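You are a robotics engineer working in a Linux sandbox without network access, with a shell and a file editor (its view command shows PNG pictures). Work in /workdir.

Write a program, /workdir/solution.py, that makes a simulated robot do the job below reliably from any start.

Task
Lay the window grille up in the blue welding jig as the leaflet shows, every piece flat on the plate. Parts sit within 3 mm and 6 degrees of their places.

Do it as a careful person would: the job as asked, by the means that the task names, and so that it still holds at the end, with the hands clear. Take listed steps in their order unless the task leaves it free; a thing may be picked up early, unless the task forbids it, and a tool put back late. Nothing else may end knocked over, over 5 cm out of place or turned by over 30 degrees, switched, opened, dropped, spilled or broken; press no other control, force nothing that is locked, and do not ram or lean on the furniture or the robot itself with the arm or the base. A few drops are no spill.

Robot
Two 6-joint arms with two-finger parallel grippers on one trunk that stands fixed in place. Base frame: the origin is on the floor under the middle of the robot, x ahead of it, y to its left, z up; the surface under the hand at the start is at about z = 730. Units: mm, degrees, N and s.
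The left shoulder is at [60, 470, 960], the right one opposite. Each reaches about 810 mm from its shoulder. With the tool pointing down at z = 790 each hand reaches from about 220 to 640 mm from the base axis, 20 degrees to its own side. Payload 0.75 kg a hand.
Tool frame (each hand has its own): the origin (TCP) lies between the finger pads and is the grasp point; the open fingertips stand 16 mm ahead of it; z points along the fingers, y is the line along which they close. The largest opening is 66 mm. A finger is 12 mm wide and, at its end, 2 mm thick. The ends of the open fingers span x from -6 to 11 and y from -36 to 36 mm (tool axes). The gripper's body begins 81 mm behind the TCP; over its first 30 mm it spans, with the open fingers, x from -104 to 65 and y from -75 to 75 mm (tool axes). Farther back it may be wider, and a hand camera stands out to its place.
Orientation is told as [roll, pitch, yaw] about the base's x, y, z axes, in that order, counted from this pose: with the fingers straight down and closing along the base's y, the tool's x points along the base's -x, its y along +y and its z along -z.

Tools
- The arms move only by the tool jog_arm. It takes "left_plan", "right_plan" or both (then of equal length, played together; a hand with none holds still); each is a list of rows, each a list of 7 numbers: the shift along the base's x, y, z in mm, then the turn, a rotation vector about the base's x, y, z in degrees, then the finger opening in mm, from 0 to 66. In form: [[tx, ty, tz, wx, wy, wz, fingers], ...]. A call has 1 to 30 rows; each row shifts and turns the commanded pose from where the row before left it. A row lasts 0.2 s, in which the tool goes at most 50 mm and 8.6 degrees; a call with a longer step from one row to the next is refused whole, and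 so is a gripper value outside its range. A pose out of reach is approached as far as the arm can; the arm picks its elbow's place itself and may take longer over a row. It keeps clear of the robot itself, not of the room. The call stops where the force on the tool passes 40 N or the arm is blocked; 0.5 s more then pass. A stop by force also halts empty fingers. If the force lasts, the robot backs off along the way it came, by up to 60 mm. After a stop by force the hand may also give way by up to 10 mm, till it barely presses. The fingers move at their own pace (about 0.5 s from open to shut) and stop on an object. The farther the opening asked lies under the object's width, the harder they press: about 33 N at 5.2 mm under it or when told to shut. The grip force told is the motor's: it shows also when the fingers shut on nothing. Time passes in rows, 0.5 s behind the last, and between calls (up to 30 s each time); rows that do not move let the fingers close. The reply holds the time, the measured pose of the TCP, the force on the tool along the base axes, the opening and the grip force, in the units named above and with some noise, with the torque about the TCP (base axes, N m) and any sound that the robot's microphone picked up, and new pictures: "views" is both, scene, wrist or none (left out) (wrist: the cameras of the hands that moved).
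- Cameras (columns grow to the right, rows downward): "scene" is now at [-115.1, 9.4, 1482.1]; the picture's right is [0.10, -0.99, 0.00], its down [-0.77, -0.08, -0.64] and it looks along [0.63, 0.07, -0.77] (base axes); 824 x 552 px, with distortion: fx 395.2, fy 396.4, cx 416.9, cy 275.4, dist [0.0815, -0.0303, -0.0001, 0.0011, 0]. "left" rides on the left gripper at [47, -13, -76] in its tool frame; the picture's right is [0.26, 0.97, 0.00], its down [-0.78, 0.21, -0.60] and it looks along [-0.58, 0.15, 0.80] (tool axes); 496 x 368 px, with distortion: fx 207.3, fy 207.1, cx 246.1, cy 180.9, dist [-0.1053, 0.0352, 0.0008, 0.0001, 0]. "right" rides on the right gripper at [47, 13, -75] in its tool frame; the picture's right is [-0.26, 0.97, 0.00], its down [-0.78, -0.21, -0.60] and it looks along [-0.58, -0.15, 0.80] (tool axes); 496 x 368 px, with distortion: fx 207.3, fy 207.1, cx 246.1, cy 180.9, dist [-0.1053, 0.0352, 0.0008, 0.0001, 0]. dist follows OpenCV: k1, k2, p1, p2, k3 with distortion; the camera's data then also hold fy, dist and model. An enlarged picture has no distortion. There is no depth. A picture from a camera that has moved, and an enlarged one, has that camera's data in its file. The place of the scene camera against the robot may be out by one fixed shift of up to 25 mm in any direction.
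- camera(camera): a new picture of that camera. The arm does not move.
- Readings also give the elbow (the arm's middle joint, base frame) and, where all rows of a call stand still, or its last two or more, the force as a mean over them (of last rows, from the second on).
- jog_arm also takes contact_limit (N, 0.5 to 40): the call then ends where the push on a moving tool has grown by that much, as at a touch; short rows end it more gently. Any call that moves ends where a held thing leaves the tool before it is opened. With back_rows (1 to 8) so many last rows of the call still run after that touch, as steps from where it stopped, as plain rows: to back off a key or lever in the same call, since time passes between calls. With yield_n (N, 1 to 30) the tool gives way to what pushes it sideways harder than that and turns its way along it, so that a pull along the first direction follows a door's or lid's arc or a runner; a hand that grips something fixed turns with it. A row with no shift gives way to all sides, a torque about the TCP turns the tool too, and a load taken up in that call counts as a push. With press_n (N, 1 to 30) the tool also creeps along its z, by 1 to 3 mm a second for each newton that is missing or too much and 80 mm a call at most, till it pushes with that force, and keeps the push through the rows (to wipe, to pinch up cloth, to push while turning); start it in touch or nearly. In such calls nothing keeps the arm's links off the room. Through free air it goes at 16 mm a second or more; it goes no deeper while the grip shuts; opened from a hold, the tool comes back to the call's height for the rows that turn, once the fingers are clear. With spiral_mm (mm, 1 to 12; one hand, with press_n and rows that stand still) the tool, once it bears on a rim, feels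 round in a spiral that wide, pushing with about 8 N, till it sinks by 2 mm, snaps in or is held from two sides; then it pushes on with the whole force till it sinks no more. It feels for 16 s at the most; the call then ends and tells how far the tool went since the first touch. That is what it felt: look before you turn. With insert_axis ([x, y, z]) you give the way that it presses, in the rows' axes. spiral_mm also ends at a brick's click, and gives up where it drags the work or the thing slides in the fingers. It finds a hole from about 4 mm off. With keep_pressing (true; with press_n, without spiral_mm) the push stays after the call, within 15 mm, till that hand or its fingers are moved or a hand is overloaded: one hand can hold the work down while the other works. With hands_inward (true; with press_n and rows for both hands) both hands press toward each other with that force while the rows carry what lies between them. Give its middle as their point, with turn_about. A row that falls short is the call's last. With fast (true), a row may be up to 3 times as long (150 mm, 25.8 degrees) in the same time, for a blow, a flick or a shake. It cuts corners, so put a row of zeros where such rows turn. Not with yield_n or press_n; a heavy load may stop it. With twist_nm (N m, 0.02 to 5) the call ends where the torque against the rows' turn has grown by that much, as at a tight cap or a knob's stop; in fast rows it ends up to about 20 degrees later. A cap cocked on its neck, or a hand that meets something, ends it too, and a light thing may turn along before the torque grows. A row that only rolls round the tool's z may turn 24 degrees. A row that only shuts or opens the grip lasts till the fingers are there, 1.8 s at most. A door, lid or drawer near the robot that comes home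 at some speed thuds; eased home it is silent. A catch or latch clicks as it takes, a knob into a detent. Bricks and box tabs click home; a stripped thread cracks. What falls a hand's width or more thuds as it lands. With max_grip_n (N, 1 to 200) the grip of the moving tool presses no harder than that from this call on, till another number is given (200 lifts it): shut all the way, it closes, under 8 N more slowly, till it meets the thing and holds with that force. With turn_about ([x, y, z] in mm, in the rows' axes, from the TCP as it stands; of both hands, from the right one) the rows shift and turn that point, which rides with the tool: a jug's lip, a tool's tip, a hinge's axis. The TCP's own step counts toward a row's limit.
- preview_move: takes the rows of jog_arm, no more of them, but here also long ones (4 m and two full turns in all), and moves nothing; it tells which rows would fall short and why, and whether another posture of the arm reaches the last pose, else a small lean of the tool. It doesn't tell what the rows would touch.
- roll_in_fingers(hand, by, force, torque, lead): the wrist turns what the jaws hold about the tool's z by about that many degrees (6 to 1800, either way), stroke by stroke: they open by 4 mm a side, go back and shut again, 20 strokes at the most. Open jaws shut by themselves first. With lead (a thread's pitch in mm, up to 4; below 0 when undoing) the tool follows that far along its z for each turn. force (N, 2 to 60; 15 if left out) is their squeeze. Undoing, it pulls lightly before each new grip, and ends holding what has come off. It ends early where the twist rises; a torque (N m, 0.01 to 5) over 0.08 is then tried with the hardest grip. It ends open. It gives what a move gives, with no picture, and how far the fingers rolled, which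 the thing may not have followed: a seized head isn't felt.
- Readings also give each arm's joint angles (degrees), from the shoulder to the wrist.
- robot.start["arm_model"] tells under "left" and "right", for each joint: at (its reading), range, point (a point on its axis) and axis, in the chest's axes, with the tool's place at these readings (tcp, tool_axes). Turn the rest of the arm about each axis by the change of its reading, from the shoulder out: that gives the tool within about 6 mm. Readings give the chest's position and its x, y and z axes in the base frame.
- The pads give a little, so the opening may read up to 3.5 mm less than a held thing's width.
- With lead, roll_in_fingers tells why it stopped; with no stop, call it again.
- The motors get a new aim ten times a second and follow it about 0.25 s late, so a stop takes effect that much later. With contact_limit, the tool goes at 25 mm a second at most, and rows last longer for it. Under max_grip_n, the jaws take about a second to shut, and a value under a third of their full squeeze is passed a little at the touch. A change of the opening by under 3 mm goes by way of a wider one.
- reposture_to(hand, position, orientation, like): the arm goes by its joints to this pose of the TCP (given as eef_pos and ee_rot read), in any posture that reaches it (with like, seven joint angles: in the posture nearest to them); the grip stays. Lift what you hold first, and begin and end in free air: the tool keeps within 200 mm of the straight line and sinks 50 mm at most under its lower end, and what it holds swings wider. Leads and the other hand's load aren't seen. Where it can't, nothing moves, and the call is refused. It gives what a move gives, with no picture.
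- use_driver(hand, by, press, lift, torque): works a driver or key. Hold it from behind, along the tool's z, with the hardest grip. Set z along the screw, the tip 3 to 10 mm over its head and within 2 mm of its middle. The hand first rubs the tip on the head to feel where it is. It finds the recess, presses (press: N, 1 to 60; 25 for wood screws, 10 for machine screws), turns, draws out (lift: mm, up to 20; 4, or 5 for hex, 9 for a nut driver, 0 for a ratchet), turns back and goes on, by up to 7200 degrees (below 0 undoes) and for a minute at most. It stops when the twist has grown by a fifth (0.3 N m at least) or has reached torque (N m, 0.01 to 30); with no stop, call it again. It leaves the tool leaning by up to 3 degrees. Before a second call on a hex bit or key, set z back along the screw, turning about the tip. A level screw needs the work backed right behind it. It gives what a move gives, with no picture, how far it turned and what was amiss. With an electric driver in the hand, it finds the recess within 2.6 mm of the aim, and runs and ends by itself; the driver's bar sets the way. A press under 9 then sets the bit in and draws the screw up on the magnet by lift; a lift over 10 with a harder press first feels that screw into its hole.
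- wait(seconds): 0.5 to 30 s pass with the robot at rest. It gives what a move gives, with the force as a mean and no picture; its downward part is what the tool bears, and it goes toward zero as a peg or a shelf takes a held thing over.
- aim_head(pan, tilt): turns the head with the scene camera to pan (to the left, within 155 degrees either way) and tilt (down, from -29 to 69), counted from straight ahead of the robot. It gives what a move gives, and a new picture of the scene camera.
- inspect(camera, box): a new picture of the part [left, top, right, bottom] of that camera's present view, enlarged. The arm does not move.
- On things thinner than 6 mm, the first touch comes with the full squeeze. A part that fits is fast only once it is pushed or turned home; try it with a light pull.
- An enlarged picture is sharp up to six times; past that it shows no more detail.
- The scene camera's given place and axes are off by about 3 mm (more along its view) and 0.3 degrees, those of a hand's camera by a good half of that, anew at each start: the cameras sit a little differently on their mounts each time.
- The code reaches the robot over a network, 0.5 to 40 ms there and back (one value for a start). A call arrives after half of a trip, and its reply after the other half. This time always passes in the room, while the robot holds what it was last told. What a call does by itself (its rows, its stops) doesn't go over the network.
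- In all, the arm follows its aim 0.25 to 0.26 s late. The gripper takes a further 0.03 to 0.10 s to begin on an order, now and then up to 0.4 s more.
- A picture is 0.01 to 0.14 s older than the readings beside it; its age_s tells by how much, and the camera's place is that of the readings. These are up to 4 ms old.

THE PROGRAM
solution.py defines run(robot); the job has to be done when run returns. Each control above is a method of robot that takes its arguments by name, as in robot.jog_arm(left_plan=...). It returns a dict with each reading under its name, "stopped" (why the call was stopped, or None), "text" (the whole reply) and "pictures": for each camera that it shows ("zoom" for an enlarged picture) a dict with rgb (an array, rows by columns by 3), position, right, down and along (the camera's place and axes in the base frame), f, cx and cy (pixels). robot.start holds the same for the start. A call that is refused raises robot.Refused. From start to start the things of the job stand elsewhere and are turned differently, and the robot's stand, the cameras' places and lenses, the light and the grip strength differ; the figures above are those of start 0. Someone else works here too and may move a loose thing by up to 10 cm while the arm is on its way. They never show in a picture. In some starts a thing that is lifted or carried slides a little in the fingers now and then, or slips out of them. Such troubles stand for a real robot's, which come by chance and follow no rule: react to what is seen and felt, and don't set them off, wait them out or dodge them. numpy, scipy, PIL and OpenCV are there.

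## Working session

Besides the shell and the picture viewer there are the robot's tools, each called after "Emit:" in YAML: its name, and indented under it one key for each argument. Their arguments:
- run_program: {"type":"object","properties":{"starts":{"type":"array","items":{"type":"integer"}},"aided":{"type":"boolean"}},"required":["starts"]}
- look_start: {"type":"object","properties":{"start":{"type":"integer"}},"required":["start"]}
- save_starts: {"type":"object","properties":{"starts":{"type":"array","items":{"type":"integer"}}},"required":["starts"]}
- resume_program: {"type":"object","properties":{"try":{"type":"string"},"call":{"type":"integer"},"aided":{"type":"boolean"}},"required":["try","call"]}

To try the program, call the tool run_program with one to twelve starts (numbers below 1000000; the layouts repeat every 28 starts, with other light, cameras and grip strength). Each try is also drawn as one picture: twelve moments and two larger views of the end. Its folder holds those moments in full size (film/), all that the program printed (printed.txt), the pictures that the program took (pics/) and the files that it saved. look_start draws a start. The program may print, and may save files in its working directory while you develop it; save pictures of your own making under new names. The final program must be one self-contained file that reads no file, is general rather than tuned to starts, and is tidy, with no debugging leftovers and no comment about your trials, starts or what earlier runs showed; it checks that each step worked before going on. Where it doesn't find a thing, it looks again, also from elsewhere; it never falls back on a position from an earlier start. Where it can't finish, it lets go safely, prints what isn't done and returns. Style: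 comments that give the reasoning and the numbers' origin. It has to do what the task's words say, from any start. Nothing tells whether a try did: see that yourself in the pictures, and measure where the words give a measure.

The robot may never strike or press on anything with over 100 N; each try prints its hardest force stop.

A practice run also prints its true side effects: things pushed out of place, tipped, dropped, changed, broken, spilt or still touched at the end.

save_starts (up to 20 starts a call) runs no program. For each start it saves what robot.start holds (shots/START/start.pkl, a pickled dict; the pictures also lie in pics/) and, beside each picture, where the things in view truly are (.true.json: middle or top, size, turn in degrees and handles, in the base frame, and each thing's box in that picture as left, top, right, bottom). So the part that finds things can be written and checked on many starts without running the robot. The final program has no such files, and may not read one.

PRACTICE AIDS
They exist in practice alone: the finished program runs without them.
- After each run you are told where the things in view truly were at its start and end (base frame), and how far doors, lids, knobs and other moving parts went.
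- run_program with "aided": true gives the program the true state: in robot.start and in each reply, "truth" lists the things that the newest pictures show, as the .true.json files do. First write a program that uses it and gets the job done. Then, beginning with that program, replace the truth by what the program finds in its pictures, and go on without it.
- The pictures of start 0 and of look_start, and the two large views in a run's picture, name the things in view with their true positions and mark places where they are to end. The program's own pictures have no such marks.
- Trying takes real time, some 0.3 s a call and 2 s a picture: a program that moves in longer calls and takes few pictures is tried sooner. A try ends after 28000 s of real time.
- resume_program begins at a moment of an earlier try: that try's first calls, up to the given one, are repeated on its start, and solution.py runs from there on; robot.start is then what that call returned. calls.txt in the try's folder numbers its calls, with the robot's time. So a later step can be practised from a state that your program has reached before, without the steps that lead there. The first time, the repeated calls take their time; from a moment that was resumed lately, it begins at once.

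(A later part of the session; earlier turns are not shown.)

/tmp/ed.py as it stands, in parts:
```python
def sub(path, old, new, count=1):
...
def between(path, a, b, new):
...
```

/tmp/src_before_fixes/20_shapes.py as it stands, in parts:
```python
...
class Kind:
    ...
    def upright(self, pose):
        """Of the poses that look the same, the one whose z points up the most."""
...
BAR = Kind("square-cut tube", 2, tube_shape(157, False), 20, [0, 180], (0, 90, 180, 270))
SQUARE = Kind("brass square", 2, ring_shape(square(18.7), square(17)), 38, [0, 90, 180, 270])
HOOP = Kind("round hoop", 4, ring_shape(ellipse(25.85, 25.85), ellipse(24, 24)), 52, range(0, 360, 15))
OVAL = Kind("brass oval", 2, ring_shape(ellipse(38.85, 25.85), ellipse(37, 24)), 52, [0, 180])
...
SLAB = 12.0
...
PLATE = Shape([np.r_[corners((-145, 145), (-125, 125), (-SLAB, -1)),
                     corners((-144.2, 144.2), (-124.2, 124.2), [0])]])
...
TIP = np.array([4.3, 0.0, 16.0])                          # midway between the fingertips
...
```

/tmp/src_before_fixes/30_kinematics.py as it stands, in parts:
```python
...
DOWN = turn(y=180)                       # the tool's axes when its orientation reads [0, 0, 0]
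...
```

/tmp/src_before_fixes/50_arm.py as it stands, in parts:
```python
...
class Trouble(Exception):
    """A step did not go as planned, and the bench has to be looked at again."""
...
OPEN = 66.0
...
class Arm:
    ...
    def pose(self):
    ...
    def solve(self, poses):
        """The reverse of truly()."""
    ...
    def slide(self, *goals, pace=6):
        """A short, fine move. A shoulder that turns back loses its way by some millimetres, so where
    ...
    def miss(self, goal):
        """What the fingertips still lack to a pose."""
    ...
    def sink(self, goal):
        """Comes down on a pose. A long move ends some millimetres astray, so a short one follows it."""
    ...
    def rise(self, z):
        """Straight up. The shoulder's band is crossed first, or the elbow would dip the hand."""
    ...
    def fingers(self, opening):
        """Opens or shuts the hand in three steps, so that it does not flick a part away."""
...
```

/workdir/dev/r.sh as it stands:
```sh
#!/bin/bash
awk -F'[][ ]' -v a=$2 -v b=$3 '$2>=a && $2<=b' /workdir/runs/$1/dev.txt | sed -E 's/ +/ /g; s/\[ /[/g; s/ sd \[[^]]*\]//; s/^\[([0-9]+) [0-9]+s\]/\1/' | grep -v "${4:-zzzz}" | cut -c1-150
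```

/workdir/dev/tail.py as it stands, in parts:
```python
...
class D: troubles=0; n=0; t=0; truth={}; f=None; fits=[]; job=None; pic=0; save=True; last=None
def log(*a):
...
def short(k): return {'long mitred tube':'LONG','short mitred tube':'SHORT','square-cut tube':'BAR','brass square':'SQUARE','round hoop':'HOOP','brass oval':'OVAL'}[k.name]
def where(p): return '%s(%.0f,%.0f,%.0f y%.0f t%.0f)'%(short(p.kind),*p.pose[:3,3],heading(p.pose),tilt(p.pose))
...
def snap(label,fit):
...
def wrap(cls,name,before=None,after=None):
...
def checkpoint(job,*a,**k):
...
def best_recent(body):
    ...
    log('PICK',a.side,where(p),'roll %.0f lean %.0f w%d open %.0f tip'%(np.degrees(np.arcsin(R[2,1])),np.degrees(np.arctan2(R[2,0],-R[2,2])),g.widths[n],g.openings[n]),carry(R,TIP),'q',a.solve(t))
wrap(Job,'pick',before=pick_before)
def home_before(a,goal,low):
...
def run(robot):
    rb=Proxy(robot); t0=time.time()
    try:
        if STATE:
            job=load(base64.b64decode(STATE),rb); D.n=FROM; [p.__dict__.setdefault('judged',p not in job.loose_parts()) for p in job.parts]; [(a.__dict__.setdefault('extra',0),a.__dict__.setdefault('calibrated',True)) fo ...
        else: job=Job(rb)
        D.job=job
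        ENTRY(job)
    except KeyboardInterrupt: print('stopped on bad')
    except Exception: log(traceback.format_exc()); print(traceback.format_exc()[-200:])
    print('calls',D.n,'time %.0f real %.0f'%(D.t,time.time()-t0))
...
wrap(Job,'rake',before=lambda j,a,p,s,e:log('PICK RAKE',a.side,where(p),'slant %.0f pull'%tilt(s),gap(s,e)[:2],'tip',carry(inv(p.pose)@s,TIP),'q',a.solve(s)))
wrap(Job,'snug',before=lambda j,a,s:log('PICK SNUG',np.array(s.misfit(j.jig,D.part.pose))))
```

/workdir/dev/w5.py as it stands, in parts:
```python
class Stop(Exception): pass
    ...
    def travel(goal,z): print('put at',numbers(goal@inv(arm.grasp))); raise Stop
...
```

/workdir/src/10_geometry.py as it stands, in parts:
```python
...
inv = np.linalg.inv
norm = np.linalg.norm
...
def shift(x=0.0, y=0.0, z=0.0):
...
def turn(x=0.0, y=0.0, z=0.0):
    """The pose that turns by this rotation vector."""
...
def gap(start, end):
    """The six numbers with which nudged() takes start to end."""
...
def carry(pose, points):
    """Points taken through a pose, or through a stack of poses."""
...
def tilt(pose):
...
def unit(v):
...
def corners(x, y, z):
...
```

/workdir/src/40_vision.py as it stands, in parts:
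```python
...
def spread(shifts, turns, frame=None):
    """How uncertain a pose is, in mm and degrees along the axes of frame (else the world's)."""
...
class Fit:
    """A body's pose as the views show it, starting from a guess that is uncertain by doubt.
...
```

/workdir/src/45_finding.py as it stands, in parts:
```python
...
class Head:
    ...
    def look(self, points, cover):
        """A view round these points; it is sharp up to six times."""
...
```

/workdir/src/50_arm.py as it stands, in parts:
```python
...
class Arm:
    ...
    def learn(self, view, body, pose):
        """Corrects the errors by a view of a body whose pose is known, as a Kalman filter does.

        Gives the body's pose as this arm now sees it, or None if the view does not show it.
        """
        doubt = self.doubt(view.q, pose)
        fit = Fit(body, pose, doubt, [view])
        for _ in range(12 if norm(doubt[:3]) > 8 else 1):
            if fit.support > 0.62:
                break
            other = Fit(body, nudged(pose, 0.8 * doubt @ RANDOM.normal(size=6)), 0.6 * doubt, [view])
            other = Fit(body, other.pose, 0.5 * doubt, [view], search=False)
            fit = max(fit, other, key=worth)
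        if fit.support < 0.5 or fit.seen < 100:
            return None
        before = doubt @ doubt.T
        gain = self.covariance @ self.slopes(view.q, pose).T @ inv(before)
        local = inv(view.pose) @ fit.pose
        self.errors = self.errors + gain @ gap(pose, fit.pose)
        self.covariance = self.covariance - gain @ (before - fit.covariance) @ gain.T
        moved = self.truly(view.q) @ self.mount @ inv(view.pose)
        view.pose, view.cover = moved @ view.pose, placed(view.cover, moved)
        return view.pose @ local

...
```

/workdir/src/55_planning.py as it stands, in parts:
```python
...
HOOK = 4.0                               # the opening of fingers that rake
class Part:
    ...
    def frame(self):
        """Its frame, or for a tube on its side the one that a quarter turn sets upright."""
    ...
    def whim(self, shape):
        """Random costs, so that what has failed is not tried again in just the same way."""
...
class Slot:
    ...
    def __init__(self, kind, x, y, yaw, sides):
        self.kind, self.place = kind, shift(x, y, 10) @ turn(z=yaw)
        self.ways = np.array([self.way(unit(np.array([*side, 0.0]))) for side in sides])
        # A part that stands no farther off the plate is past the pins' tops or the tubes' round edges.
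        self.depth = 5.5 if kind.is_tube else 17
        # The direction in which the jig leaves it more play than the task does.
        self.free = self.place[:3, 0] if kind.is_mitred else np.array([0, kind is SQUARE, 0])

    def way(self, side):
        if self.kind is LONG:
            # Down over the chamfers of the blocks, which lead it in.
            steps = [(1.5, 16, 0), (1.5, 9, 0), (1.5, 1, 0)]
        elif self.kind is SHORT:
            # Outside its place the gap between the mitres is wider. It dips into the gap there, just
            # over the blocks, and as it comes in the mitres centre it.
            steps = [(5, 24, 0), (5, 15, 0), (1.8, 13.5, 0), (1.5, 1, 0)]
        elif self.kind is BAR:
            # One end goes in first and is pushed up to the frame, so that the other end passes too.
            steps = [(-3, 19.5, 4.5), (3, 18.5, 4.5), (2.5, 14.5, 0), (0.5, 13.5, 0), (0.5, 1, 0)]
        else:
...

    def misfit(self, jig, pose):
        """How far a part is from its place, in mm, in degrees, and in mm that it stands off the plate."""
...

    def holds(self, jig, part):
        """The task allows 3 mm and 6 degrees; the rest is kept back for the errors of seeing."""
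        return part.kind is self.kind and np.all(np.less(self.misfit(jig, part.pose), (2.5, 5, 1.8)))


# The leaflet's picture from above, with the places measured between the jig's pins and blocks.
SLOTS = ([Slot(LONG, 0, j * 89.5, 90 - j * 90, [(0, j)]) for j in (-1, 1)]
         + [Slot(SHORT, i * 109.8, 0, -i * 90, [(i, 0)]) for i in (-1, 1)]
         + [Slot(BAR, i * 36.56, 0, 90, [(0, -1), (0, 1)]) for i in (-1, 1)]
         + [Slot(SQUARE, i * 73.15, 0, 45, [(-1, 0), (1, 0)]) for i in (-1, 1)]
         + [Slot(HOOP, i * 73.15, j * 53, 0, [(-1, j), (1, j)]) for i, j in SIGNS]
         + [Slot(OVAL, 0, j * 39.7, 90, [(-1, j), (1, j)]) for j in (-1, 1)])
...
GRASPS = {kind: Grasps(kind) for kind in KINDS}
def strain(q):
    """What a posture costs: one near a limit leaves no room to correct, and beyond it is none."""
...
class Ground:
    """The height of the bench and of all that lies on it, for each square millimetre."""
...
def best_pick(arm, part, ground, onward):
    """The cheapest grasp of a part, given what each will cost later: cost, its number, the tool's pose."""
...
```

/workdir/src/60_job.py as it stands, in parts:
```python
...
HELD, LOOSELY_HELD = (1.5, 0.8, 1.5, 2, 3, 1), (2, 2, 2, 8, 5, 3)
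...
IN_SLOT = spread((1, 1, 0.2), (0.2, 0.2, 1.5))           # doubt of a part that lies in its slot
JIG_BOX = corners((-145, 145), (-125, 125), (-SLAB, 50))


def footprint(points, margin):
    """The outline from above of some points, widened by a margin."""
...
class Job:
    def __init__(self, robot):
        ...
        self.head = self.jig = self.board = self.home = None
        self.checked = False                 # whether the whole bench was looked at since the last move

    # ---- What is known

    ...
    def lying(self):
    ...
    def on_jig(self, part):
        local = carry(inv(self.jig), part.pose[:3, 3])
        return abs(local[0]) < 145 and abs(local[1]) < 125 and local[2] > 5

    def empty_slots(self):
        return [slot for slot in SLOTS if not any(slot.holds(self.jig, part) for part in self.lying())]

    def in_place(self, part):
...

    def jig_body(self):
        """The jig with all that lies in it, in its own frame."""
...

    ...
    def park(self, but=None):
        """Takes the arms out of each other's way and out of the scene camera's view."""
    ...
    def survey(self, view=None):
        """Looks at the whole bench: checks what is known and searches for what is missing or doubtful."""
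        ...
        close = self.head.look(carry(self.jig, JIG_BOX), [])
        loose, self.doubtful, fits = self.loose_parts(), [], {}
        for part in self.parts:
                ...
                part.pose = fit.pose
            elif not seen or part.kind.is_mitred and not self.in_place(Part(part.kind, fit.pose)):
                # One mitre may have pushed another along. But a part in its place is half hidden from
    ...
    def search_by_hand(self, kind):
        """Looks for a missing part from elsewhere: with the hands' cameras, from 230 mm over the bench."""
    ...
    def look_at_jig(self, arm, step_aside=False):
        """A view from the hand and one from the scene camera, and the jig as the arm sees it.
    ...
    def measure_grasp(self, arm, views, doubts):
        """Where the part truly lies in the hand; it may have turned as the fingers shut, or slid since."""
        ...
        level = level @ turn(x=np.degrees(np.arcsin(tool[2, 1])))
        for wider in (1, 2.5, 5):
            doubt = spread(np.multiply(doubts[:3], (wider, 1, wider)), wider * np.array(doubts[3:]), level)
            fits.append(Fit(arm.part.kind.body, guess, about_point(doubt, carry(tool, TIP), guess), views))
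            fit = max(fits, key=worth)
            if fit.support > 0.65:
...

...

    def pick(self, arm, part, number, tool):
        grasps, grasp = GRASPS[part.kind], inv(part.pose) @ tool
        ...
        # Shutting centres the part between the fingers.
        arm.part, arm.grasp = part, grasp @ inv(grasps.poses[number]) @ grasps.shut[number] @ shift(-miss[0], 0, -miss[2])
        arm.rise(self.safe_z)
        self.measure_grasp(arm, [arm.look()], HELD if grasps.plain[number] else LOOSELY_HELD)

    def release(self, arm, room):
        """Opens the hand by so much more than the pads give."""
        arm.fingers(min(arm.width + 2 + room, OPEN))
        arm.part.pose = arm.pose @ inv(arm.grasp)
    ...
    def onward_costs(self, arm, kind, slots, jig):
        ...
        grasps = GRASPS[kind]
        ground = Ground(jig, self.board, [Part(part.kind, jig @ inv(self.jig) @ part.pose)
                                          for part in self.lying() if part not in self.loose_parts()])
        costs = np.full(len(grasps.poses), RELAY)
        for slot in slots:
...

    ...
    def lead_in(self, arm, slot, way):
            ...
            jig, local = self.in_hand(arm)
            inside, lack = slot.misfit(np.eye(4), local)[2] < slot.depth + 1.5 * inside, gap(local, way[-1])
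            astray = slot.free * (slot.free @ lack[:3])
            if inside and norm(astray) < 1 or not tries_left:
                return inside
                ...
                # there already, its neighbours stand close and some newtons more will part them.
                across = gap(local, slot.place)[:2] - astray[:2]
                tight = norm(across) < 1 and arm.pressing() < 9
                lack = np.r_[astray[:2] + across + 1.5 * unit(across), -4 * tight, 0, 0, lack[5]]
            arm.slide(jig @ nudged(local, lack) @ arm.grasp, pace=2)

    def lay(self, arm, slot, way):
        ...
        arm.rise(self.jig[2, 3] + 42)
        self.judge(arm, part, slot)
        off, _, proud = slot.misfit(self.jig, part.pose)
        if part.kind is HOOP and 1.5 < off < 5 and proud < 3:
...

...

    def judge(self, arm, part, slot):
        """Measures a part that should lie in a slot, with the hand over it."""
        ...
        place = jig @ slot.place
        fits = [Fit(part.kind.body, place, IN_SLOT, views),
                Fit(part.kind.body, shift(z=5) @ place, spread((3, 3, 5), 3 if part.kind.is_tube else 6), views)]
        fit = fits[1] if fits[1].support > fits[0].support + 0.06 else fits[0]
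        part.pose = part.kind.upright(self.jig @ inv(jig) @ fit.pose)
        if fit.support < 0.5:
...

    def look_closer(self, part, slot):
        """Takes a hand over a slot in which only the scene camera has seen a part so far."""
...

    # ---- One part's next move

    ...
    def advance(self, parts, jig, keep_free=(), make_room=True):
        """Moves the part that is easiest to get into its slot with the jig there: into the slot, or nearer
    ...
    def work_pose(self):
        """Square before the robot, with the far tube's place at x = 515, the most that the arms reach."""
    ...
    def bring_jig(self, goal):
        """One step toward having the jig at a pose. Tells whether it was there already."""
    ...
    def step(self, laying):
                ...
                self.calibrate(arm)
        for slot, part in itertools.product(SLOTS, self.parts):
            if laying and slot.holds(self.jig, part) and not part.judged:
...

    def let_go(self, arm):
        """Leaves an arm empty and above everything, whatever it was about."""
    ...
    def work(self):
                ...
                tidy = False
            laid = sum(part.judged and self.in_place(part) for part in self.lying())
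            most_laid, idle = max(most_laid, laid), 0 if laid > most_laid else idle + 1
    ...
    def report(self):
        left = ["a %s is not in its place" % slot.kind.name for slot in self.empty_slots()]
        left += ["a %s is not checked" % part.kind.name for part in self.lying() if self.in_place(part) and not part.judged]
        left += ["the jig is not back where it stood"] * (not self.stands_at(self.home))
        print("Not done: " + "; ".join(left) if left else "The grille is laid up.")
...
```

```bash
cd /workdir && cp -r src /tmp/src_028 && PYTHONPATH=dev python3 - <<'EOF'
from ed import *
# ---- planning
sub(P,'''        # The direction in which the jig leaves it more play than the task does.
        self.free = self.place[:3, 0] if kind.is_mitred else np.array([0, kind is SQUARE, 0])
''','''        # The direction in which the jig leaves it 3 to 5 mm of play, which is more than the task does.
        self.free = self.place[:3, 0] if kind.is_mitred else np.array([0, not kind.is_tube, 0])
''')
sub(P,"steps = [(5, 24, 0), (5, 15, 0), (1.8, 13.5, 0), (1.5, 1, 0)]","steps = [(8, 15, 0), (1.8, 13.5, 0), (1.5, 1, 0)]")
between(P,"    def holds(self, jig, part):","# The leaflet's picture",'''    def holds(self, jig, part):
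        """Whether a part lies flat within the play, and turned by a degree less than the task allows."""
        return part.kind is self.kind and np.all(np.less(self.misfit(jig, part.pose), (5.5, 5, 1.8)))

    def lack(self, jig, pose):
        """The shift that takes a part through the play to its place, in the jig's frame."""
        return self.free * (self.free @ (self.place - inv(jig) @ pose)[:3, 3])


''')
# ---- arm
sub(A,'''        fit = Fit(body, pose, doubt, [view])
        for _ in range(12 if norm(doubt[:3]) > 8 else 1):''','''        fit, vague = Fit(body, pose, doubt, [view]), norm(doubt[:3]) > 8
        for _ in range(12 if vague else 1):''')
sub(A,"if fit.support < 0.5 or fit.seen < 100:","if fit.support < (0.5 if vague else 0.4) or fit.seen < 100:")
# ---- job
sub(J,"import_marker" if False else "JIG_BOX = corners((-145, 145), (-125, 125), (-SLAB, 50))\n","""JIG_BOX = corners((-145, 145), (-125, 125), (-SLAB, 50))
ALLOWED = 2.5                            # of the task's 3 mm; the rest is kept back for the errors of seeing
""")
sub(J,"""        self.checked = False                 # whether the whole bench was looked at since the last move
""","""        self.checked = False                 # whether the whole bench was looked at since the last move
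        self.nudges = dict.fromkeys(SLOTS, 0)                      # how often the part in each slot was set right
""")
sub(J,"abs(local[1]) < 125 and local[2] > 5","abs(local[1]) < 125 and local[2] > 3")
between(J,"    def empty_slots(self):","    def jig_body(self):",'''    def laid(self):
        """The parts that lie in their slots, each with its slot."""
        return {part: slot for slot in SLOTS for part in self.lying() if slot.holds(self.jig, part)}

    def empty_slots(self):
        filled = self.laid().values()
        return [slot for slot in SLOTS if slot not in filled]

    def loose_parts(self):
        laid = self.laid()
        return [part for part in self.lying() if part not in laid]

    def to_nudge(self):
        """The laid parts that are off their places. A ring gets one push sooner, to make room for the next."""
        return [(part, slot) for part, slot in self.laid().items() if self.nudges[slot] < 3
                and norm(slot.lack(self.jig, part.pose)) > (ALLOWED if part.kind.is_tube or self.nudges[slot] else 1.5)]

''')
sub(J,"loose, self.doubtful, fits = self.loose_parts(), [], {}","laid, loose, self.doubtful, fits = self.laid(), self.loose_parts(), [], {}")
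sub(J,"elif not seen or part.kind.is_mitred and not self.in_place(Part(part.kind, fit.pose)):","elif not seen or part.kind.is_mitred and norm(laid[part].lack(self.jig, fit.pose)) > ALLOWED:")
sub(J,'''        for wider in (1, 2.5, 5):
            doubt = spread(np.multiply(doubts[:3], (wider, 1, wider)), wider * np.array(doubts[3:]), level)
''','''        for wider in (1, 2.5, 5):
            bound = wider ** 0.5 if arm.part.kind.is_tube else wider           # the flat pads keep a tube from twisting
            doubt = spread(*np.multiply(doubts, (wider, 1, wider, bound, wider, bound)).reshape(2, 3), level)
''')
sub(J,"    def pick(self, arm, part, number, tool):","    def grip(self, arm, part, number, tool):")
sub(J,'''shift(-miss[0], 0, -miss[2])
        arm.rise(self.safe_z)
        self.measure_grasp(arm, [arm.look()], HELD if grasps.plain[number] else LOOSELY_HELD)
''','''shift(-miss[0], 0, -miss[2])

    def pick(self, arm, part, number, tool):
        self.grip(arm, part, number, tool)
        arm.rise(self.safe_z)
        self.measure_grasp(arm, [arm.look()], HELD if GRASPS[part.kind].plain[number] else LOOSELY_HELD)
''')
sub(J,'''        ground = Ground(jig, self.board, [Part(part.kind, jig @ inv(self.jig) @ part.pose)
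                                          for part in self.lying() if part not in self.loose_parts()])
''','''        ground = Ground(jig, self.board, [Part(part.kind, jig @ inv(self.jig) @ part.pose) for part in self.laid()])
''')
sub(J,'''            inside, lack = slot.misfit(np.eye(4), local)[2] < slot.depth + 1.5 * inside, gap(local, way[-1])
            astray = slot.free * (slot.free @ lack[:3])
''','''            proud, lack = slot.misfit(np.eye(4), local)[2], gap(local, way[-1])
            inside = proud < slot.depth + 1.5 * inside
            astray = slot.lack(np.eye(4), local) * (kind not in (HOOP, OVAL))      # those stand against the frame
''')
sub(J,'''                across = gap(local, slot.place)[:2] - astray[:2]
''','''                across = gap(local, slot.place)[:2] - astray[:2]
                if kind is BAR and proud < 15:
                    across[1] = 0            # its ends are inside the frame, so it sits on a pin
''')
between(J,"""        self.judge(arm, part, slot)
        off, _, proud""","    def judge(self, arm, part, slot):",'''        self.nudges[slot] = 0
        self.judge(arm, part, slot)

''')
between(J,"        fits = [Fit(part.kind.body, place, IN_SLOT, views),","        part.pose = part.kind.upright(self.jig @ inv(jig)",'''        fit = Fit(part.kind.body, place, IN_SLOT, views)
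        raised = Fit(part.kind.body, shift(z=5) @ place, spread((3, 3, 5), 3 if part.kind.is_tube else 6), views)
        # Seen from above, height is good to 3 mm; whatever a part can sit on is at least 7 mm high.
        if raised.support > fit.support + 0.06 and slot.misfit(jig, raised.pose)[2] > 3:
            fit = raised
''')
between(J,"    def look_closer(self, part, slot):","    # ---- One part's next move",'''    def hover(self, part, slot):
        """Takes a hand over a slot, as upright as the reach allows, and gives that arm."""
        over = shift(*carry(self.jig, slot.place[:3, 3] + (0, 0, 40)))
        tools = np.array([over @ turn(z=yaw) @ turn(y=-lean) @ DOWN @ shift(*-TIP) @ shift(z=-back)
                          for lean, back in ((0, 0), (15, 0), (30, 0), (45, 0), (45, 70)) for yaw in range(0, 360, 30)])
        costs = np.array([strain(arm.solve(tools)) + abs(arm.solve(tools) - arm.q).max(1) / 300 for arm in self.arms])
        costs += np.arange(len(tools)) // 12 + part.whim(costs.shape)
        side, best = np.unravel_index(np.argmin(costs), costs.shape)
        arm = self.arms[side]
        self.park(but=arm)
        arm.opening = OPEN
        arm.travel(tools[best], self.safe_z)
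        return arm

    def look_closer(self, part, slot):
        """For a part that only the scene camera has seen in its slot so far."""
        part.failures, part.sure = part.failures + 1, False
        self.judge(self.hover(part, slot), part, slot)

    def nudge(self, part, slot):
        """Sets a part right that lies flat in its slot, but has hopped or been pushed along it."""
        self.nudges[slot] += 1
        part.judged = self.checked = False
        lack = self.jig[:3, :3] @ slot.lack(self.jig, part.pose)
        self.judge(self.shove(part, lack) if part.kind.is_tube else self.push(part, slot, unit(lack)), part, slot)

    def shove(self, part, lack):
        """Slides a tube along the plate, by three quarters of its lack, as that is seen only to a millimetre."""
        ground, level = self.ground(), np.where(GRASPS[part.kind].rolled, np.inf, 0)
        cost, number, tool, arm = min([(*best_pick(arm, part, ground, level), arm) for arm in self.arms],
                                      key=lambda pick: pick[0])
        if not np.isfinite(cost):
            raise Trouble("no hand can get at the %s in the jig" % part.kind.name)
        self.grip(arm, part, number, tool)
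        goal = shift(*0.75 * lack) @ arm.pose
        for _ in range(5):
            if abs(arm.miss(goal)[:3] @ unit(lack)) > 0.6:
                arm.slide(goal, pace=2)
        self.release(arm, 12)
        arm.rise(self.jig[2, 3] + 42)
        return arm

    def push(self, part, slot, way):
        """Pushes a ring from inside with the shut fingertips, 7 mm deep, till it is in its place."""
        arm = self.hover(part, slot)
        place = self.look_at_jig(arm)[0] @ slot.place
        tool = shift(*(place[:3, 3] + (0, 0, 3) - carry(arm.pose, TIP))) @ arm.pose
        # How far the fingers can go till they meet its wall, which is 1.8 mm thick.
        walls = ConvexHull(carry(place, part.kind.shape.points)[:, :2]).equations
        walls, blades = walls[walls[:, :2] @ way[:2] > 0.1], Ground.blades(tool[None], HOOK)[0]
        gaps = -1.8 - walls[:, 2] - blades[blades[:, 2] < place[2, 3] + 11, :2] @ walls[:, :2].T
        room = (gaps / (walls[:, :2] @ way[:2])).min()
        arm.fingers(HOOK)
        arm.sink(tool)
        arm.slide(shift(*(room - 4) * way) @ tool, pace=3)
        arm.slide(shift(*(room + 2 * (part.kind is not SQUARE)) * way) @ tool, pace=2)     # the others meet the frame
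        arm.slide(tool, pace=3)
        arm.rise(self.jig[2, 3] + 42)
        arm.fingers(OPEN)
        return arm

''')
between(J,"        for slot, part in itertools.product(SLOTS, self.parts):","    def let_go(self, arm):",'''        for part, slot in self.laid().items():
            if laying and not part.judged:
                self.look_closer(part, slot)
                return False
        slots, astray = self.empty_slots(), self.to_nudge()
        if not (laying and (slots or astray)):
            if self.checked:
                return self.bring_jig(self.home)
            self.survey()
        elif self.bring_jig(self.work_pose()):
            if astray:
                self.nudge(*astray[0])
            else:
                self.fill(slots[0].kind)
        return False

    def fill(self, kind):
        """One step toward laying the next part. What lies on the jig and is not that part has to go first."""
        parts = [part for part in self.loose_parts() if part.kind is kind]
        strays = [part for part in self.loose_parts() if self.on_jig(part)]
        if len(strays) > 1 or strays and strays[0] not in parts:
            self.advance([max(strays, key=lambda part: part.pose[2, 3])], self.jig,
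                         [footprint(carry(self.jig, PLATE.points), 20)])
        elif parts:
            self.advance(strays or parts, self.jig)
        else:
            self.search_by_hand(kind)

''')
sub(J,"laid = sum(part.judged and self.in_place(part) for part in self.lying())","laid = sum(part.judged for part in self.laid())")
sub(J,'''        left += ["a %s is not checked" % part.kind.name for part in self.lying() if self.in_place(part) and not part.judged]
''','''        for part, slot in self.laid().items():
            off = norm(slot.lack(self.jig, part.pose))
            left += ["a %s is not checked" % part.kind.name] * (not part.judged)
            left += ["a %s lies %.1f mm off its place" % (part.kind.name, off)] * int(off > 3)
''')
T='/workdir/dev/tail.py'
sub(T,"wrap(Job,'snug',before=lambda j,a,s:log('PICK SNUG',np.array(s.misfit(j.jig,D.part.pose))))","""wrap(Job,'nudge',before=lambda j,p,s:(checkpoint(j),log('PICK NUDGE',short(p.kind),s.place[:2,3],s.lack(j.jig,p.pose))),after=lambda j,r,p,s:(snap('nudged',max(best_recent(s.kind.body),key=worth)),log('RESULT nudged',short(s.kind),'ok' if s.holds(j.jig,p) else 'BAD',np.array(s.misfit(j.jig,p.pose)),s.lack(j.jig,p.pose))))
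wrap(Job,'hover',after=lambda j,a,p,s:log('   hover',a.side,'tilt %.0f'%tilt(a.pose),a.q))""")
sub(T,"wrap(Job,'pick',before=pick_before)","wrap(Job,'grip',before=pick_before)")
sub(T,"D.n=FROM; ","D.n=FROM; job.__dict__.setdefault('nudges',dict.fromkeys(SLOTS,0)); ")
EOF
grep -n "in_place" src/*.py dev/*.py | cut -c1-140; cat build.sh; ls runs/028_start98/ck* runs/028_start94/ck* | tr '\n' ' '
```

```text
dev/t10.py:24:    body=placed(JIG,shift(z=-low))+[(p.kind.shape,inv(j.jig)@p.pose) for p in j.parts if j.in_place(p)]
#!/bin/bash
# build.sh            -> final solution.py
# build.sh dev [python lines] [checkpoint file] -> with logging tail
cd /workdir
cat src/[0-9]*.py > solution.py
if [ "$1" = dev ]; then
  cat dev/tail.py >> solution.py
  if [ -n "$3" ]; then echo "STATE='$(base64 -w0 $3)'; FROM=$(basename $3 .pkl | tr -d ck); ENTRY=lambda job: job.work()" >> solution.py; fi
  echo -e "$2" >> solution.py
fi
python3 -c "import solution" && wc -l solution.py
runs/028_start94/ck114.pkl runs/028_start94/ck147.pkl runs/028_start94/ck189.pkl runs/028_start94/ck207.pkl runs/028_start94/ck239.pkl runs/028_start94/ck342.pkl runs/028_start94/ck383.pkl runs/028_start94/ck40.pkl runs/028_start94/ck420.pkl runs/028_start94/ck450.pkl runs/028_start94/ck494.pkl runs/028_start94/ck543.pkl runs/028_start94/ck582.pkl runs/028_start94/ck613.pkl runs/028_start94/ck644.pkl runs/028_start94/ck66.pkl runs/028_start94/ck676.pkl runs/028_start94/ck705.pkl runs/028_start94/ck733.pkl runs/028_start94/ck758.pkl runs/028_start94/ck797.pkl runs/028_start94/ck820.pkl runs/028_start94/ck857.pkl runs/028_start94/ck91.pkl runs/028_start98/ck124.pkl runs/028_start98/ck171.pkl runs/028_start98/ck213.pkl runs/028_start98/ck246.pkl runs/028_start98/ck281.pkl runs/028_start98/ck306.pkl runs/028_start98/ck340.pkl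 runs/028_start98/ck375.pkl runs/028_start98/ck40.pkl runs/028_start98/ck406.pkl runs/028_start98/ck443.pkl runs/028_start98/ck479.pkl runs/028_start98/ck508.pkl runs/028_start98/ck530.pkl runs/028_start98/ck556.pkl runs/028_start98/ck589.pkl runs/028_start98/ck618.pkl runs/028_start98/ck644.pkl runs/028_start98/ck67.pkl runs/028_start98/ck678.pkl runs/028_start98/ck689.pkl runs/028_start98/ck696.pkl runs/028_start98/ck703.pkl runs/028_start98/ck710.pkl runs/028_start98/ck717.pkl runs/028_start98/ck724.pkl runs/028_start98/ck731.pkl runs/028_start98/ck738.pkl runs/028_start98/ck745.pkl runs/028_start98/ck752.pkl runs/028_start98/ck759.pkl runs/028_start98/ck766.pkl runs/028_start98/ck773.pkl runs/028_start98/ck780.pkl runs/028_start98/ck787.pkl runs/028_start98/ck794.pkl runs/028_start98/ck801.pkl runs/028_start98/ck808.pkl runs/028_start98/ck815.pkl runs/028_start98/ck822.pkl runs/028_start98/ck829.pkl runs/028_start98/ck836.pkl runs/028_start98/ck843.pkl runs/028_start98/ck850.pkl runs/028_start98/ck94.pkl 
```

```bash
cd /workdir && sed -i 's/for p in j.parts if j.in_place(p)/for p in j.laid()/' dev/t10.py && grep -h "RESULT\|checkpoint\|SNUG" runs/028_start98/dev.txt | sed -E 's/ +/ /g' | awk '/checkpoint/{printf " | ck%s\n",$1; next}{printf "%s ",$0}' | cut -c1-170 | sed -n 4,24p; grep -h "RESULT\|checkpoint\|SNUG" runs/028_start94/dev.txt | sed -E 's/ +/ /g' | awk '/checkpoint/{printf " | ck%s\n",$1; next}{printf "%s ",$0}' | cut -c1-170 | sed -n 12,24p
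./build.sh dev "def ENTRY(job):\n    for _ in range(5):\n        job.step(True)" runs/028_start98/ck171.pkl
```

```text
 | ck[124
[171 325s] RESULT LONG BAD [ 3.0 0.2 -0.2] [ 2.9 0.3 -0.3]  | ck[171
[213 374s] RESULT LONG BAD [ 3.3 0.0 -0.2] [ 3.3 -0.0 -0.4]  | ck[213
[246 417s] RESULT LONG BAD [ 2.9 0.2 -0.2] [ 2.9 0.3 -0.3]  | ck[246
[281 456s] RESULT LONG ok [ 0.3 0.0 -0.0] [-0.1 0.3 -0.0]  | ck[281
 | ck[306
[340 550s] RESULT LONG ok [ 0.9 0.1 0.1] [-0.1 -0.9 -0.0]  | ck[340
[375 597s] RESULT SHORT ok [ 1.0 0.1 -0.3] [ 0.2 -0.9 -0.3]  | ck[375
[406 642s] RESULT SHORT ok [ 0.2 0.2 -0.5] [ 0.2 -0.2 -0.6]  | ck[406
[443 694s] RESULT BAR ok [ 0.9 0.1 -0.6] [-0.7 -0.6 -0.6]  | ck[443
[479 743s] RESULT BAR ok [ 0.7 0.0 -0.5] [-0.4 -0.5 -0.6]  | ck[479
[508 777s] RESULT SQUARE ok [ 1.4 2.5 1.2] [ 0.4 -1.3 0.2]  | ck[508
 | ck[530
[556 850s] RESULT SQUARE ok [ 1.8 1.8 0.1] [ 0.7 1.6 0.1]  | ck[556
[580 882s] PICK SNUG [ 2.2 0.0 0.2] [589 894s] RESULT HOOP ok [ 1.1 0.0 0.8] [ 1.0 0.4 0.2]  | ck[589
[618 936s] RESULT HOOP ok [ 0.7 0.0 0.2] [-0.1 0.7 0.2]  | ck[618
[644 980s] RESULT HOOP ok [ 1.1 0.0 0.0] [-0.8 0.8 -0.0]  | ck[644
[669 1016s] PICK SNUG [ 2.7 0.0 0.0] [678 1027s] RESULT HOOP BAD [ 3.5 0.0 0.0] [ 1.6 3.1 -0.1]  | ck[678
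 | ck[689
 | ck[696
 | ck[703
[450 727s] RESULT SHORT ok [ 0.1 0.1 0.1] [-0.0 0.1 -0.2]  | ck[450
[494 778s] RESULT BAR ok [ 0.5 0.2 0.1] [-0.0 0.5 -0.1]  | ck[494
 | ck[543
[582 910s] RESULT BAR ok [ 0.8 0.2 1.6] [-0.3 0.8 0.8]  | ck[582
[613 947s] RESULT SQUARE ok [ 0.5 0.6 0.1] [-0.1 -0.5 0.0]  | ck[613
[644 990s] RESULT SQUARE BAD [ 2.7 1.7 -0.0] [ 0.4 2.6 -0.1]  | ck[644
[676 1037s] RESULT SQUARE ok [ 1.3 0.0 -0.1] [-0.6 1.2 -0.2]  | ck[676
[705 1078s] RESULT HOOP ok [ 0.1 0.0 0.0] [-0.1 -0.0 -0.0]  | ck[705
[733 1121s] RESULT HOOP ok [ 0.7 0.0 0.2] [-0.6 -0.3 0.1]  | ck[733
[758 1164s] RESULT HOOP ok [ 0.7 0.0 0.1] [ 0.6 0.4 0.0]  | ck[758
[788 1204s] PICK SNUG [ 1.9 0.0 -0.0] [797 1216s] RESULT HOOP ok [ 0.7 0.0 0.0] [-0.5 0.5 -0.0]  | ck[797
[820 1249s] RESULT OVAL ok [ 0.9 0.8 0.3] [-0.8 -0.3 0.2]  | ck[820
[847 1298s] RESULT OVAL ok [ 0.1 1.2 0.4] [-0.0 -0.1 0.3]  | ck[857
2339 solution.py
```

Emit:
resume_program:
  try: "028_start98"
  call: 171

```text
start 98: the program ran to its end; ended at 546 s after 153 calls; force stops 0; side effects: none; picture: runs/029_start98/film.png
truly, at the start (base frame, mm): welding jig middle [577.0, 27.0, 754.0], turned -10.0 degrees; long mitred tube middle [716.0, 354.0, 752.0], turned 64.0 degrees; long mitred tube middle [463.0, 307.0, 752.0], turned -90.0 degrees; short mitred tube middle [568.0, 307.0, 752.0], turned -90.0 degrees; short mitred tube middle [347.0, 300.0, 749.0], turned -118.0 degrees; square-cut tube middle [620.0, 307.0, 752.0], turned -90.0 degrees; square-cut tube middle [515.0, 307.0, 752.0], turned -90.0 degrees; round hoop middle [731.0, -198.0, 752.0], turned -49.0 degrees; round hoop middle [580.0, -462.0, 740.0], turned 81.0 degrees; round hoop middle [439.0, -297.0, 752.0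], turned -118.0 degrees; round hoop middle [404.0, -382.0, 752.0], turned 66.0 degrees; brass square middle [372.0, 23.0, 752.0], turned 119.0 degrees; brass square middle [738.0, -305.0, 752.0], turned -114.0 degrees; brass oval middle [319.0, -130.0, 740.0], turned 74.0 degrees; brass oval middle [543.0, -367.0, 752.0], turned -78.0 degrees; white job board middle [563.0, 10.0, 736.0], turned -90.0 degrees
truly, at the end (base frame, mm): welding jig middle [415.0, 3.0, 754.0], turned 0.0 degrees; long mitred tube middle [414.0, -86.0, 764.0], turned -180.0 degrees; long mitred tube middle [413.0, 93.0, 764.0], turned 0.0 degrees; short mitred tube middle [305.0, 3.0, 764.0], turned 90.0 degrees; short mitred tube middle [524.0, 4.0, 764.0], turned -90.0 degrees; square-cut tube middle [620.0, 307.0, 752.0], turned -90.0 degrees; square-cut tube middle [515.0, 307.0, 752.0], turned -90.0 degrees; round hoop middle [731.0, -198.0, 752.0], turned -49.0 degrees; round hoop middle [580.0, -462.0, 740.0], turned 81.0 degrees; round hoop middle [439.0, -297.0, 752.0], turned -118.0 degrees; round hoop middle [404.0, -382.0, 752.0], turned 66.0 degrees; brass square middle [408.0, 243.0, 752.0], turned 95.0 degrees; brass square middle [738.0, -305.0, 752.0], turned -114.0 degrees; brass oval middle [457.0, -199.0, 752.0], turned 65.0 degrees; brass oval middle [543.0, -367.0, 752.0], turned -78.0 degrees; cloth middle [402.0, -561.0, 741.0], its own corners [[429.0, -601.0, 731.0], [463.0, -502.0, 731.0], [326.0, -480.0, 731.0], [337.0, -621.0, 733.0]], 54% lying open
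calls 324 time 546 real 255
```

```bash
cd /workdir && dev/r.sh 029_start98 171 330 "travel\|tip in\|jig: hand\|fit grasp" | cut -c1-130 | awk '/PICK NUDGE|LAY .* SHORT/{p=1} /^[0-9]+ RESULT/{if(p)print; p=0} p' | head -80; ./build.sh dev "def ENTRY(job):\n    for _ in range(2):\n        job.step(True)" runs/028_start98/ck678.pkl
```

```text
171 PICK NUDGE LONG [0.0 -89.5] [-2.9 0.0 0.0]
171 PICK left LONG(407,101,783 y0 t0) roll 0 lean -5 w20 open 35 tip [0.0 -0.0 -3.0] q [-45.6 57.9 60.9 -5.4 64.0 137.3]
175 fit before grasp s [68] seen 372 d [-0.5 1.2 -0.6 0.2 0.1 -0.2] #0
176 slide 1 miss [-0.9 0.9 0.2 -0.2 0.0 -0.1] F [-7.6 8.1 2.0] w 35.5
177 slide 1 miss [0.2 0.9 1.8 0.1 0.0 -0.1] F [0.9 -3.5 2.8] w 35.5
178 slide 1 miss [0.1 0.5 -0.4 -0.0 -0.1 -0.0] F [-2.3 0.0 3.9] w 35.5
179 slide 1 miss [-0.9 1.0 -1.4 -0.0 0.1 0.1] F [0.4 -0.6 3.1] w 35.5
180 slide 1 miss [0.3 -0.1 0.3 -0.1 -0.0 0.1] F [-1.6 0.1 2.2] w 35.5
181 fingers 0 -> 19.6 grip 33.0
182 slide 1 miss [2.3 0.2 -0.7 -0.3 -0.3 0.0] F [-9.1 7.7 0.8] w 19.6
183 slide 1 miss [0.1 0.1 0.2 -0.0 -0.0 0.1] F [2.0 -4.0 4.2] w 19.6
184 fingers 33.6 -> 33.2 grip 0.0
190 fit nudged s [59 75] seen 1090 d [-1.3 -0.4 -0.4 -0.2 -0.1 -0.2] #1
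190 RESULT nudged LONG ok [1.4 0.2 -0.2] [-1.3 0.0 0.0]
262 LAY left SHORT [109.8 0.0] side [1.0 0.0] q [-63.4 59.1 55.3 -0.6 68.6 27.8]
266 in hand: off [8.1 -5.5 33.8 0.6 -0.6 -0.1] top 36.0
267 slide 1 miss [-2.6 0.4 0.5 -0.2 -0.2 0.2] F [-2.2 7.5 0.0] w 19.3
268 slide 1 miss [-1.9 0.7 -0.5 0.1 0.0 0.2] F [2.2 -1.6 1.6] w 19.3
269 slide 1 miss [0.5 -0.1 0.5 0.1 -0.3 -0.0] F [1.5 -1.9 2.0] w 19.3
270 slide 1 miss [0.7 -0.8 1.4 -0.3 0.2 -0.1] F [-0.6 2.7 1.6] w 19.3
271 slide 1 miss [2.2 0.3 0.1 0.2 -0.2 -0.0] F [0.6 -1.0 1.7] w 19.3
272 slide 2 miss [-4.7 0.3 -1.3 0.4 0.3 -0.1] F [0.7 0.5 3.3] w 19.3
274 in hand: off [-2.3 -1.5 1.4 1.5 1.8 -0.7] top 4.8
275 slide 1 miss [-2.8 -0.3 0.1 -0.4 -0.2 -0.1] F [-5.3 14.7 1.1] w 19.3
277 in hand: off [-2.7 -0.2 -0.3 -0.2 2.5 -0.0] top 1.4
277 LEAD True
278 fingers 33.3 -> 33.2 grip 0.0
283 fit laid s [56 73] seen 880 d [-0.0 0.0 -0.3 -0.0 0.1 -0.2] #19
283 fit laid s [63 69] seen 740 d [1.4 -0.0 -7.3 -0.1 -5.2 -0.2] #20
283 RESULT SHORT ok [0.0 0.2 -0.2] [0.0 -0.0 -0.3]
295 LAY left SHORT [-109.8 0.0] side [-1.0 0.0] q [-35.4 75.0 32.3 -37.5 55.7 73.0]
298 in hand: off [-4.6 -1.6 33.9 -0.7 -0.7 -0.2] top 35.9
299 slide 1 miss [-1.0 -0.5 4.6 -0.3 -0.3 -0.2] F [3.9 -4.1 0.1] w 19.6
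300 slide 1 miss [-0.7 -0.6 0.1 -0.2 -0.1 -0.2] F [5.0 -2.7 -0.1] w 19.6
301 slide 1 miss [-0.0 0.4 0.5 0.2 -0.1 0.1] F [1.5 -0.4 1.7] w 19.6
302 slide 1 miss [1.4 -1.5 2.9 -0.4 -0.4 0.3] F [-9.8 8.0 0.7] w 19.6
303 slide 1 miss [-1.5 -0.2 -1.1 0.0 0.3 -0.3] F [3.5 -1.9 1.7] w 19.6
304 slide 2 miss [-0.6 2.1 -3.5 0.4 0.2 0.2] F [-13.9 10.7 2.9] w 19.6
306 in hand: off [2.4 0.9 4.6 -0.0 -0.0 -0.3] top 5.6
307 slide 1 miss [-0.7 1.4 -0.1 0.0 -0.0 0.1] F [-13.1 7.9 3.0] w 19.6
309 in hand: off [2.0 1.2 1.0 0.1 -0.0 -0.1] top 2.1
310 slide 1 miss [-3.5 2.5 1.3 0.3 0.1 -0.3] F [8.3 -5.5 3.2] w 19.6
312 in hand: off [1.7 1.1 -0.5 0.5 0.0 -0.0] top 1.4
313 slide 1 miss [-2.8 2.0 0.8 0.1 -0.0 -0.1] F [2.2 -2.8 2.5] w 19.6
315 in hand: off [1.8 1.1 -0.6 0.7 -0.4 -0.1] top 1.5
316 slide 1 miss [-2.7 1.9 0.9 -0.1 0.0 -0.0] F [-1.1 0.3 1.3] w 19.6
318 in hand: off [2.0 0.8 -0.5 0.5 -0.1 -0.1] top 1.3
318 LEAD True
319 fingers 33.6 -> 33.6 grip 0.0
324 fit laid s [85 91] seen 850 d [-0.4 0.2 -0.2 -0.0 -0.0 0.0] #29
324 fit laid s [83 85] seen 832 d [-0.3 -0.2 -5.3 -0.0 0.0 -0.0] #30
324 RESULT SHORT ok [0.4 0.0 -0.1] [0.4 -0.2 -0.2]
2339 solution.py
```

Emit:
resume_program:
  try: "028_start98"
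  call: 678

```text
start 98: the program ran to its end; ended at 995 s after 4 calls; force stops 0; side effects: none; picture: runs/030_start98/film.png
truly, at the start (base frame, mm): welding jig middle [577.0, 27.0, 754.0], turned -10.0 degrees; long mitred tube middle [716.0, 354.0, 752.0], turned 64.0 degrees; long mitred tube middle [463.0, 307.0, 752.0], turned -90.0 degrees; short mitred tube middle [568.0, 307.0, 752.0], turned -90.0 degrees; short mitred tube middle [347.0, 300.0, 749.0], turned -118.0 degrees; square-cut tube middle [620.0, 307.0, 752.0], turned -90.0 degrees; square-cut tube middle [515.0, 307.0, 752.0], turned -90.0 degrees; round hoop middle [731.0, -198.0, 752.0], turned -49.0 degrees; round hoop middle [580.0, -462.0, 740.0], turned 81.0 degrees; round hoop middle [439.0, -297.0, 752.0], turned -118.0 degrees; round hoop middle [404.0, -382.0, 752.0], turned 66.0 degrees; brass square middle [372.0, 23.0, 752.0], turned 119.0 degrees; brass square middle [738.0, -305.0, 752.0], turned -114.0 degrees; brass oval middle [319.0, -130.0, 740.0], turned 74.0 degrees; brass oval middle [543.0, -367.0, 752.0], turned -78.0 degrees; white job board middle [563.0, 10.0, 736.0], turned -90.0 degrees
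truly, at the end (base frame, mm): welding jig middle [414.0, 4.0, 754.0], turned 0.0 degrees; long mitred tube middle [715.0, 353.0, 752.0], turned 65.0 degrees; long mitred tube middle [414.0, 93.0, 764.0], turned 0.0 degrees; short mitred tube middle [568.0, 307.0, 752.0], turned -90.0 degrees; short mitred tube middle [346.0, 300.0, 749.0], turned -118.0 degrees; square-cut tube middle [620.0, 307.0, 752.0], turned -90.0 degrees; square-cut tube middle [515.0, 307.0, 752.0], turned -90.0 degrees; round hoop middle [483.0, 55.0, 764.0], turned -41.0 degrees; round hoop middle [343.0, 56.0, 764.0], turned 139.0 degrees; round hoop middle [343.0, -52.0, 764.0], turned -115.0 degrees; round hoop middle [485.0, -48.0, 764.0], turned -130.0 degrees; brass square middle [408.0, 243.0, 752.0], turned 95.0 degrees; brass square middle [487.0, 4.0, 764.0], turned -133.0 degrees; brass oval middle [457.0, -199.0, 752.0], turned 65.0 degrees; brass oval middle [543.0, -367.0, 752.0], turned -78.0 degrees; cloth middle [402.0, -561.0, 741.0], its own corners [[429.0, -601.0, 731.0], [463.0, -502.0, 731.0], [326.0, -480.0, 731.0], [337.0, -621.0, 733.0]], 54% lying open
s)
    ~~~~~^^^^^^^
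  File "solution.py", line 1097, in play
    raise Trouble("the arm was stopped: " + str(reply["stopped"] or "out of reach"))
<run_path>.Trouble: the arm was stopped: out of reach

calls 682 time 995 real 7
```

```bash
cd /workdir && ./build.sh dev "MAX_TROUBLES=60"
```

```text
2336 solution.py
```

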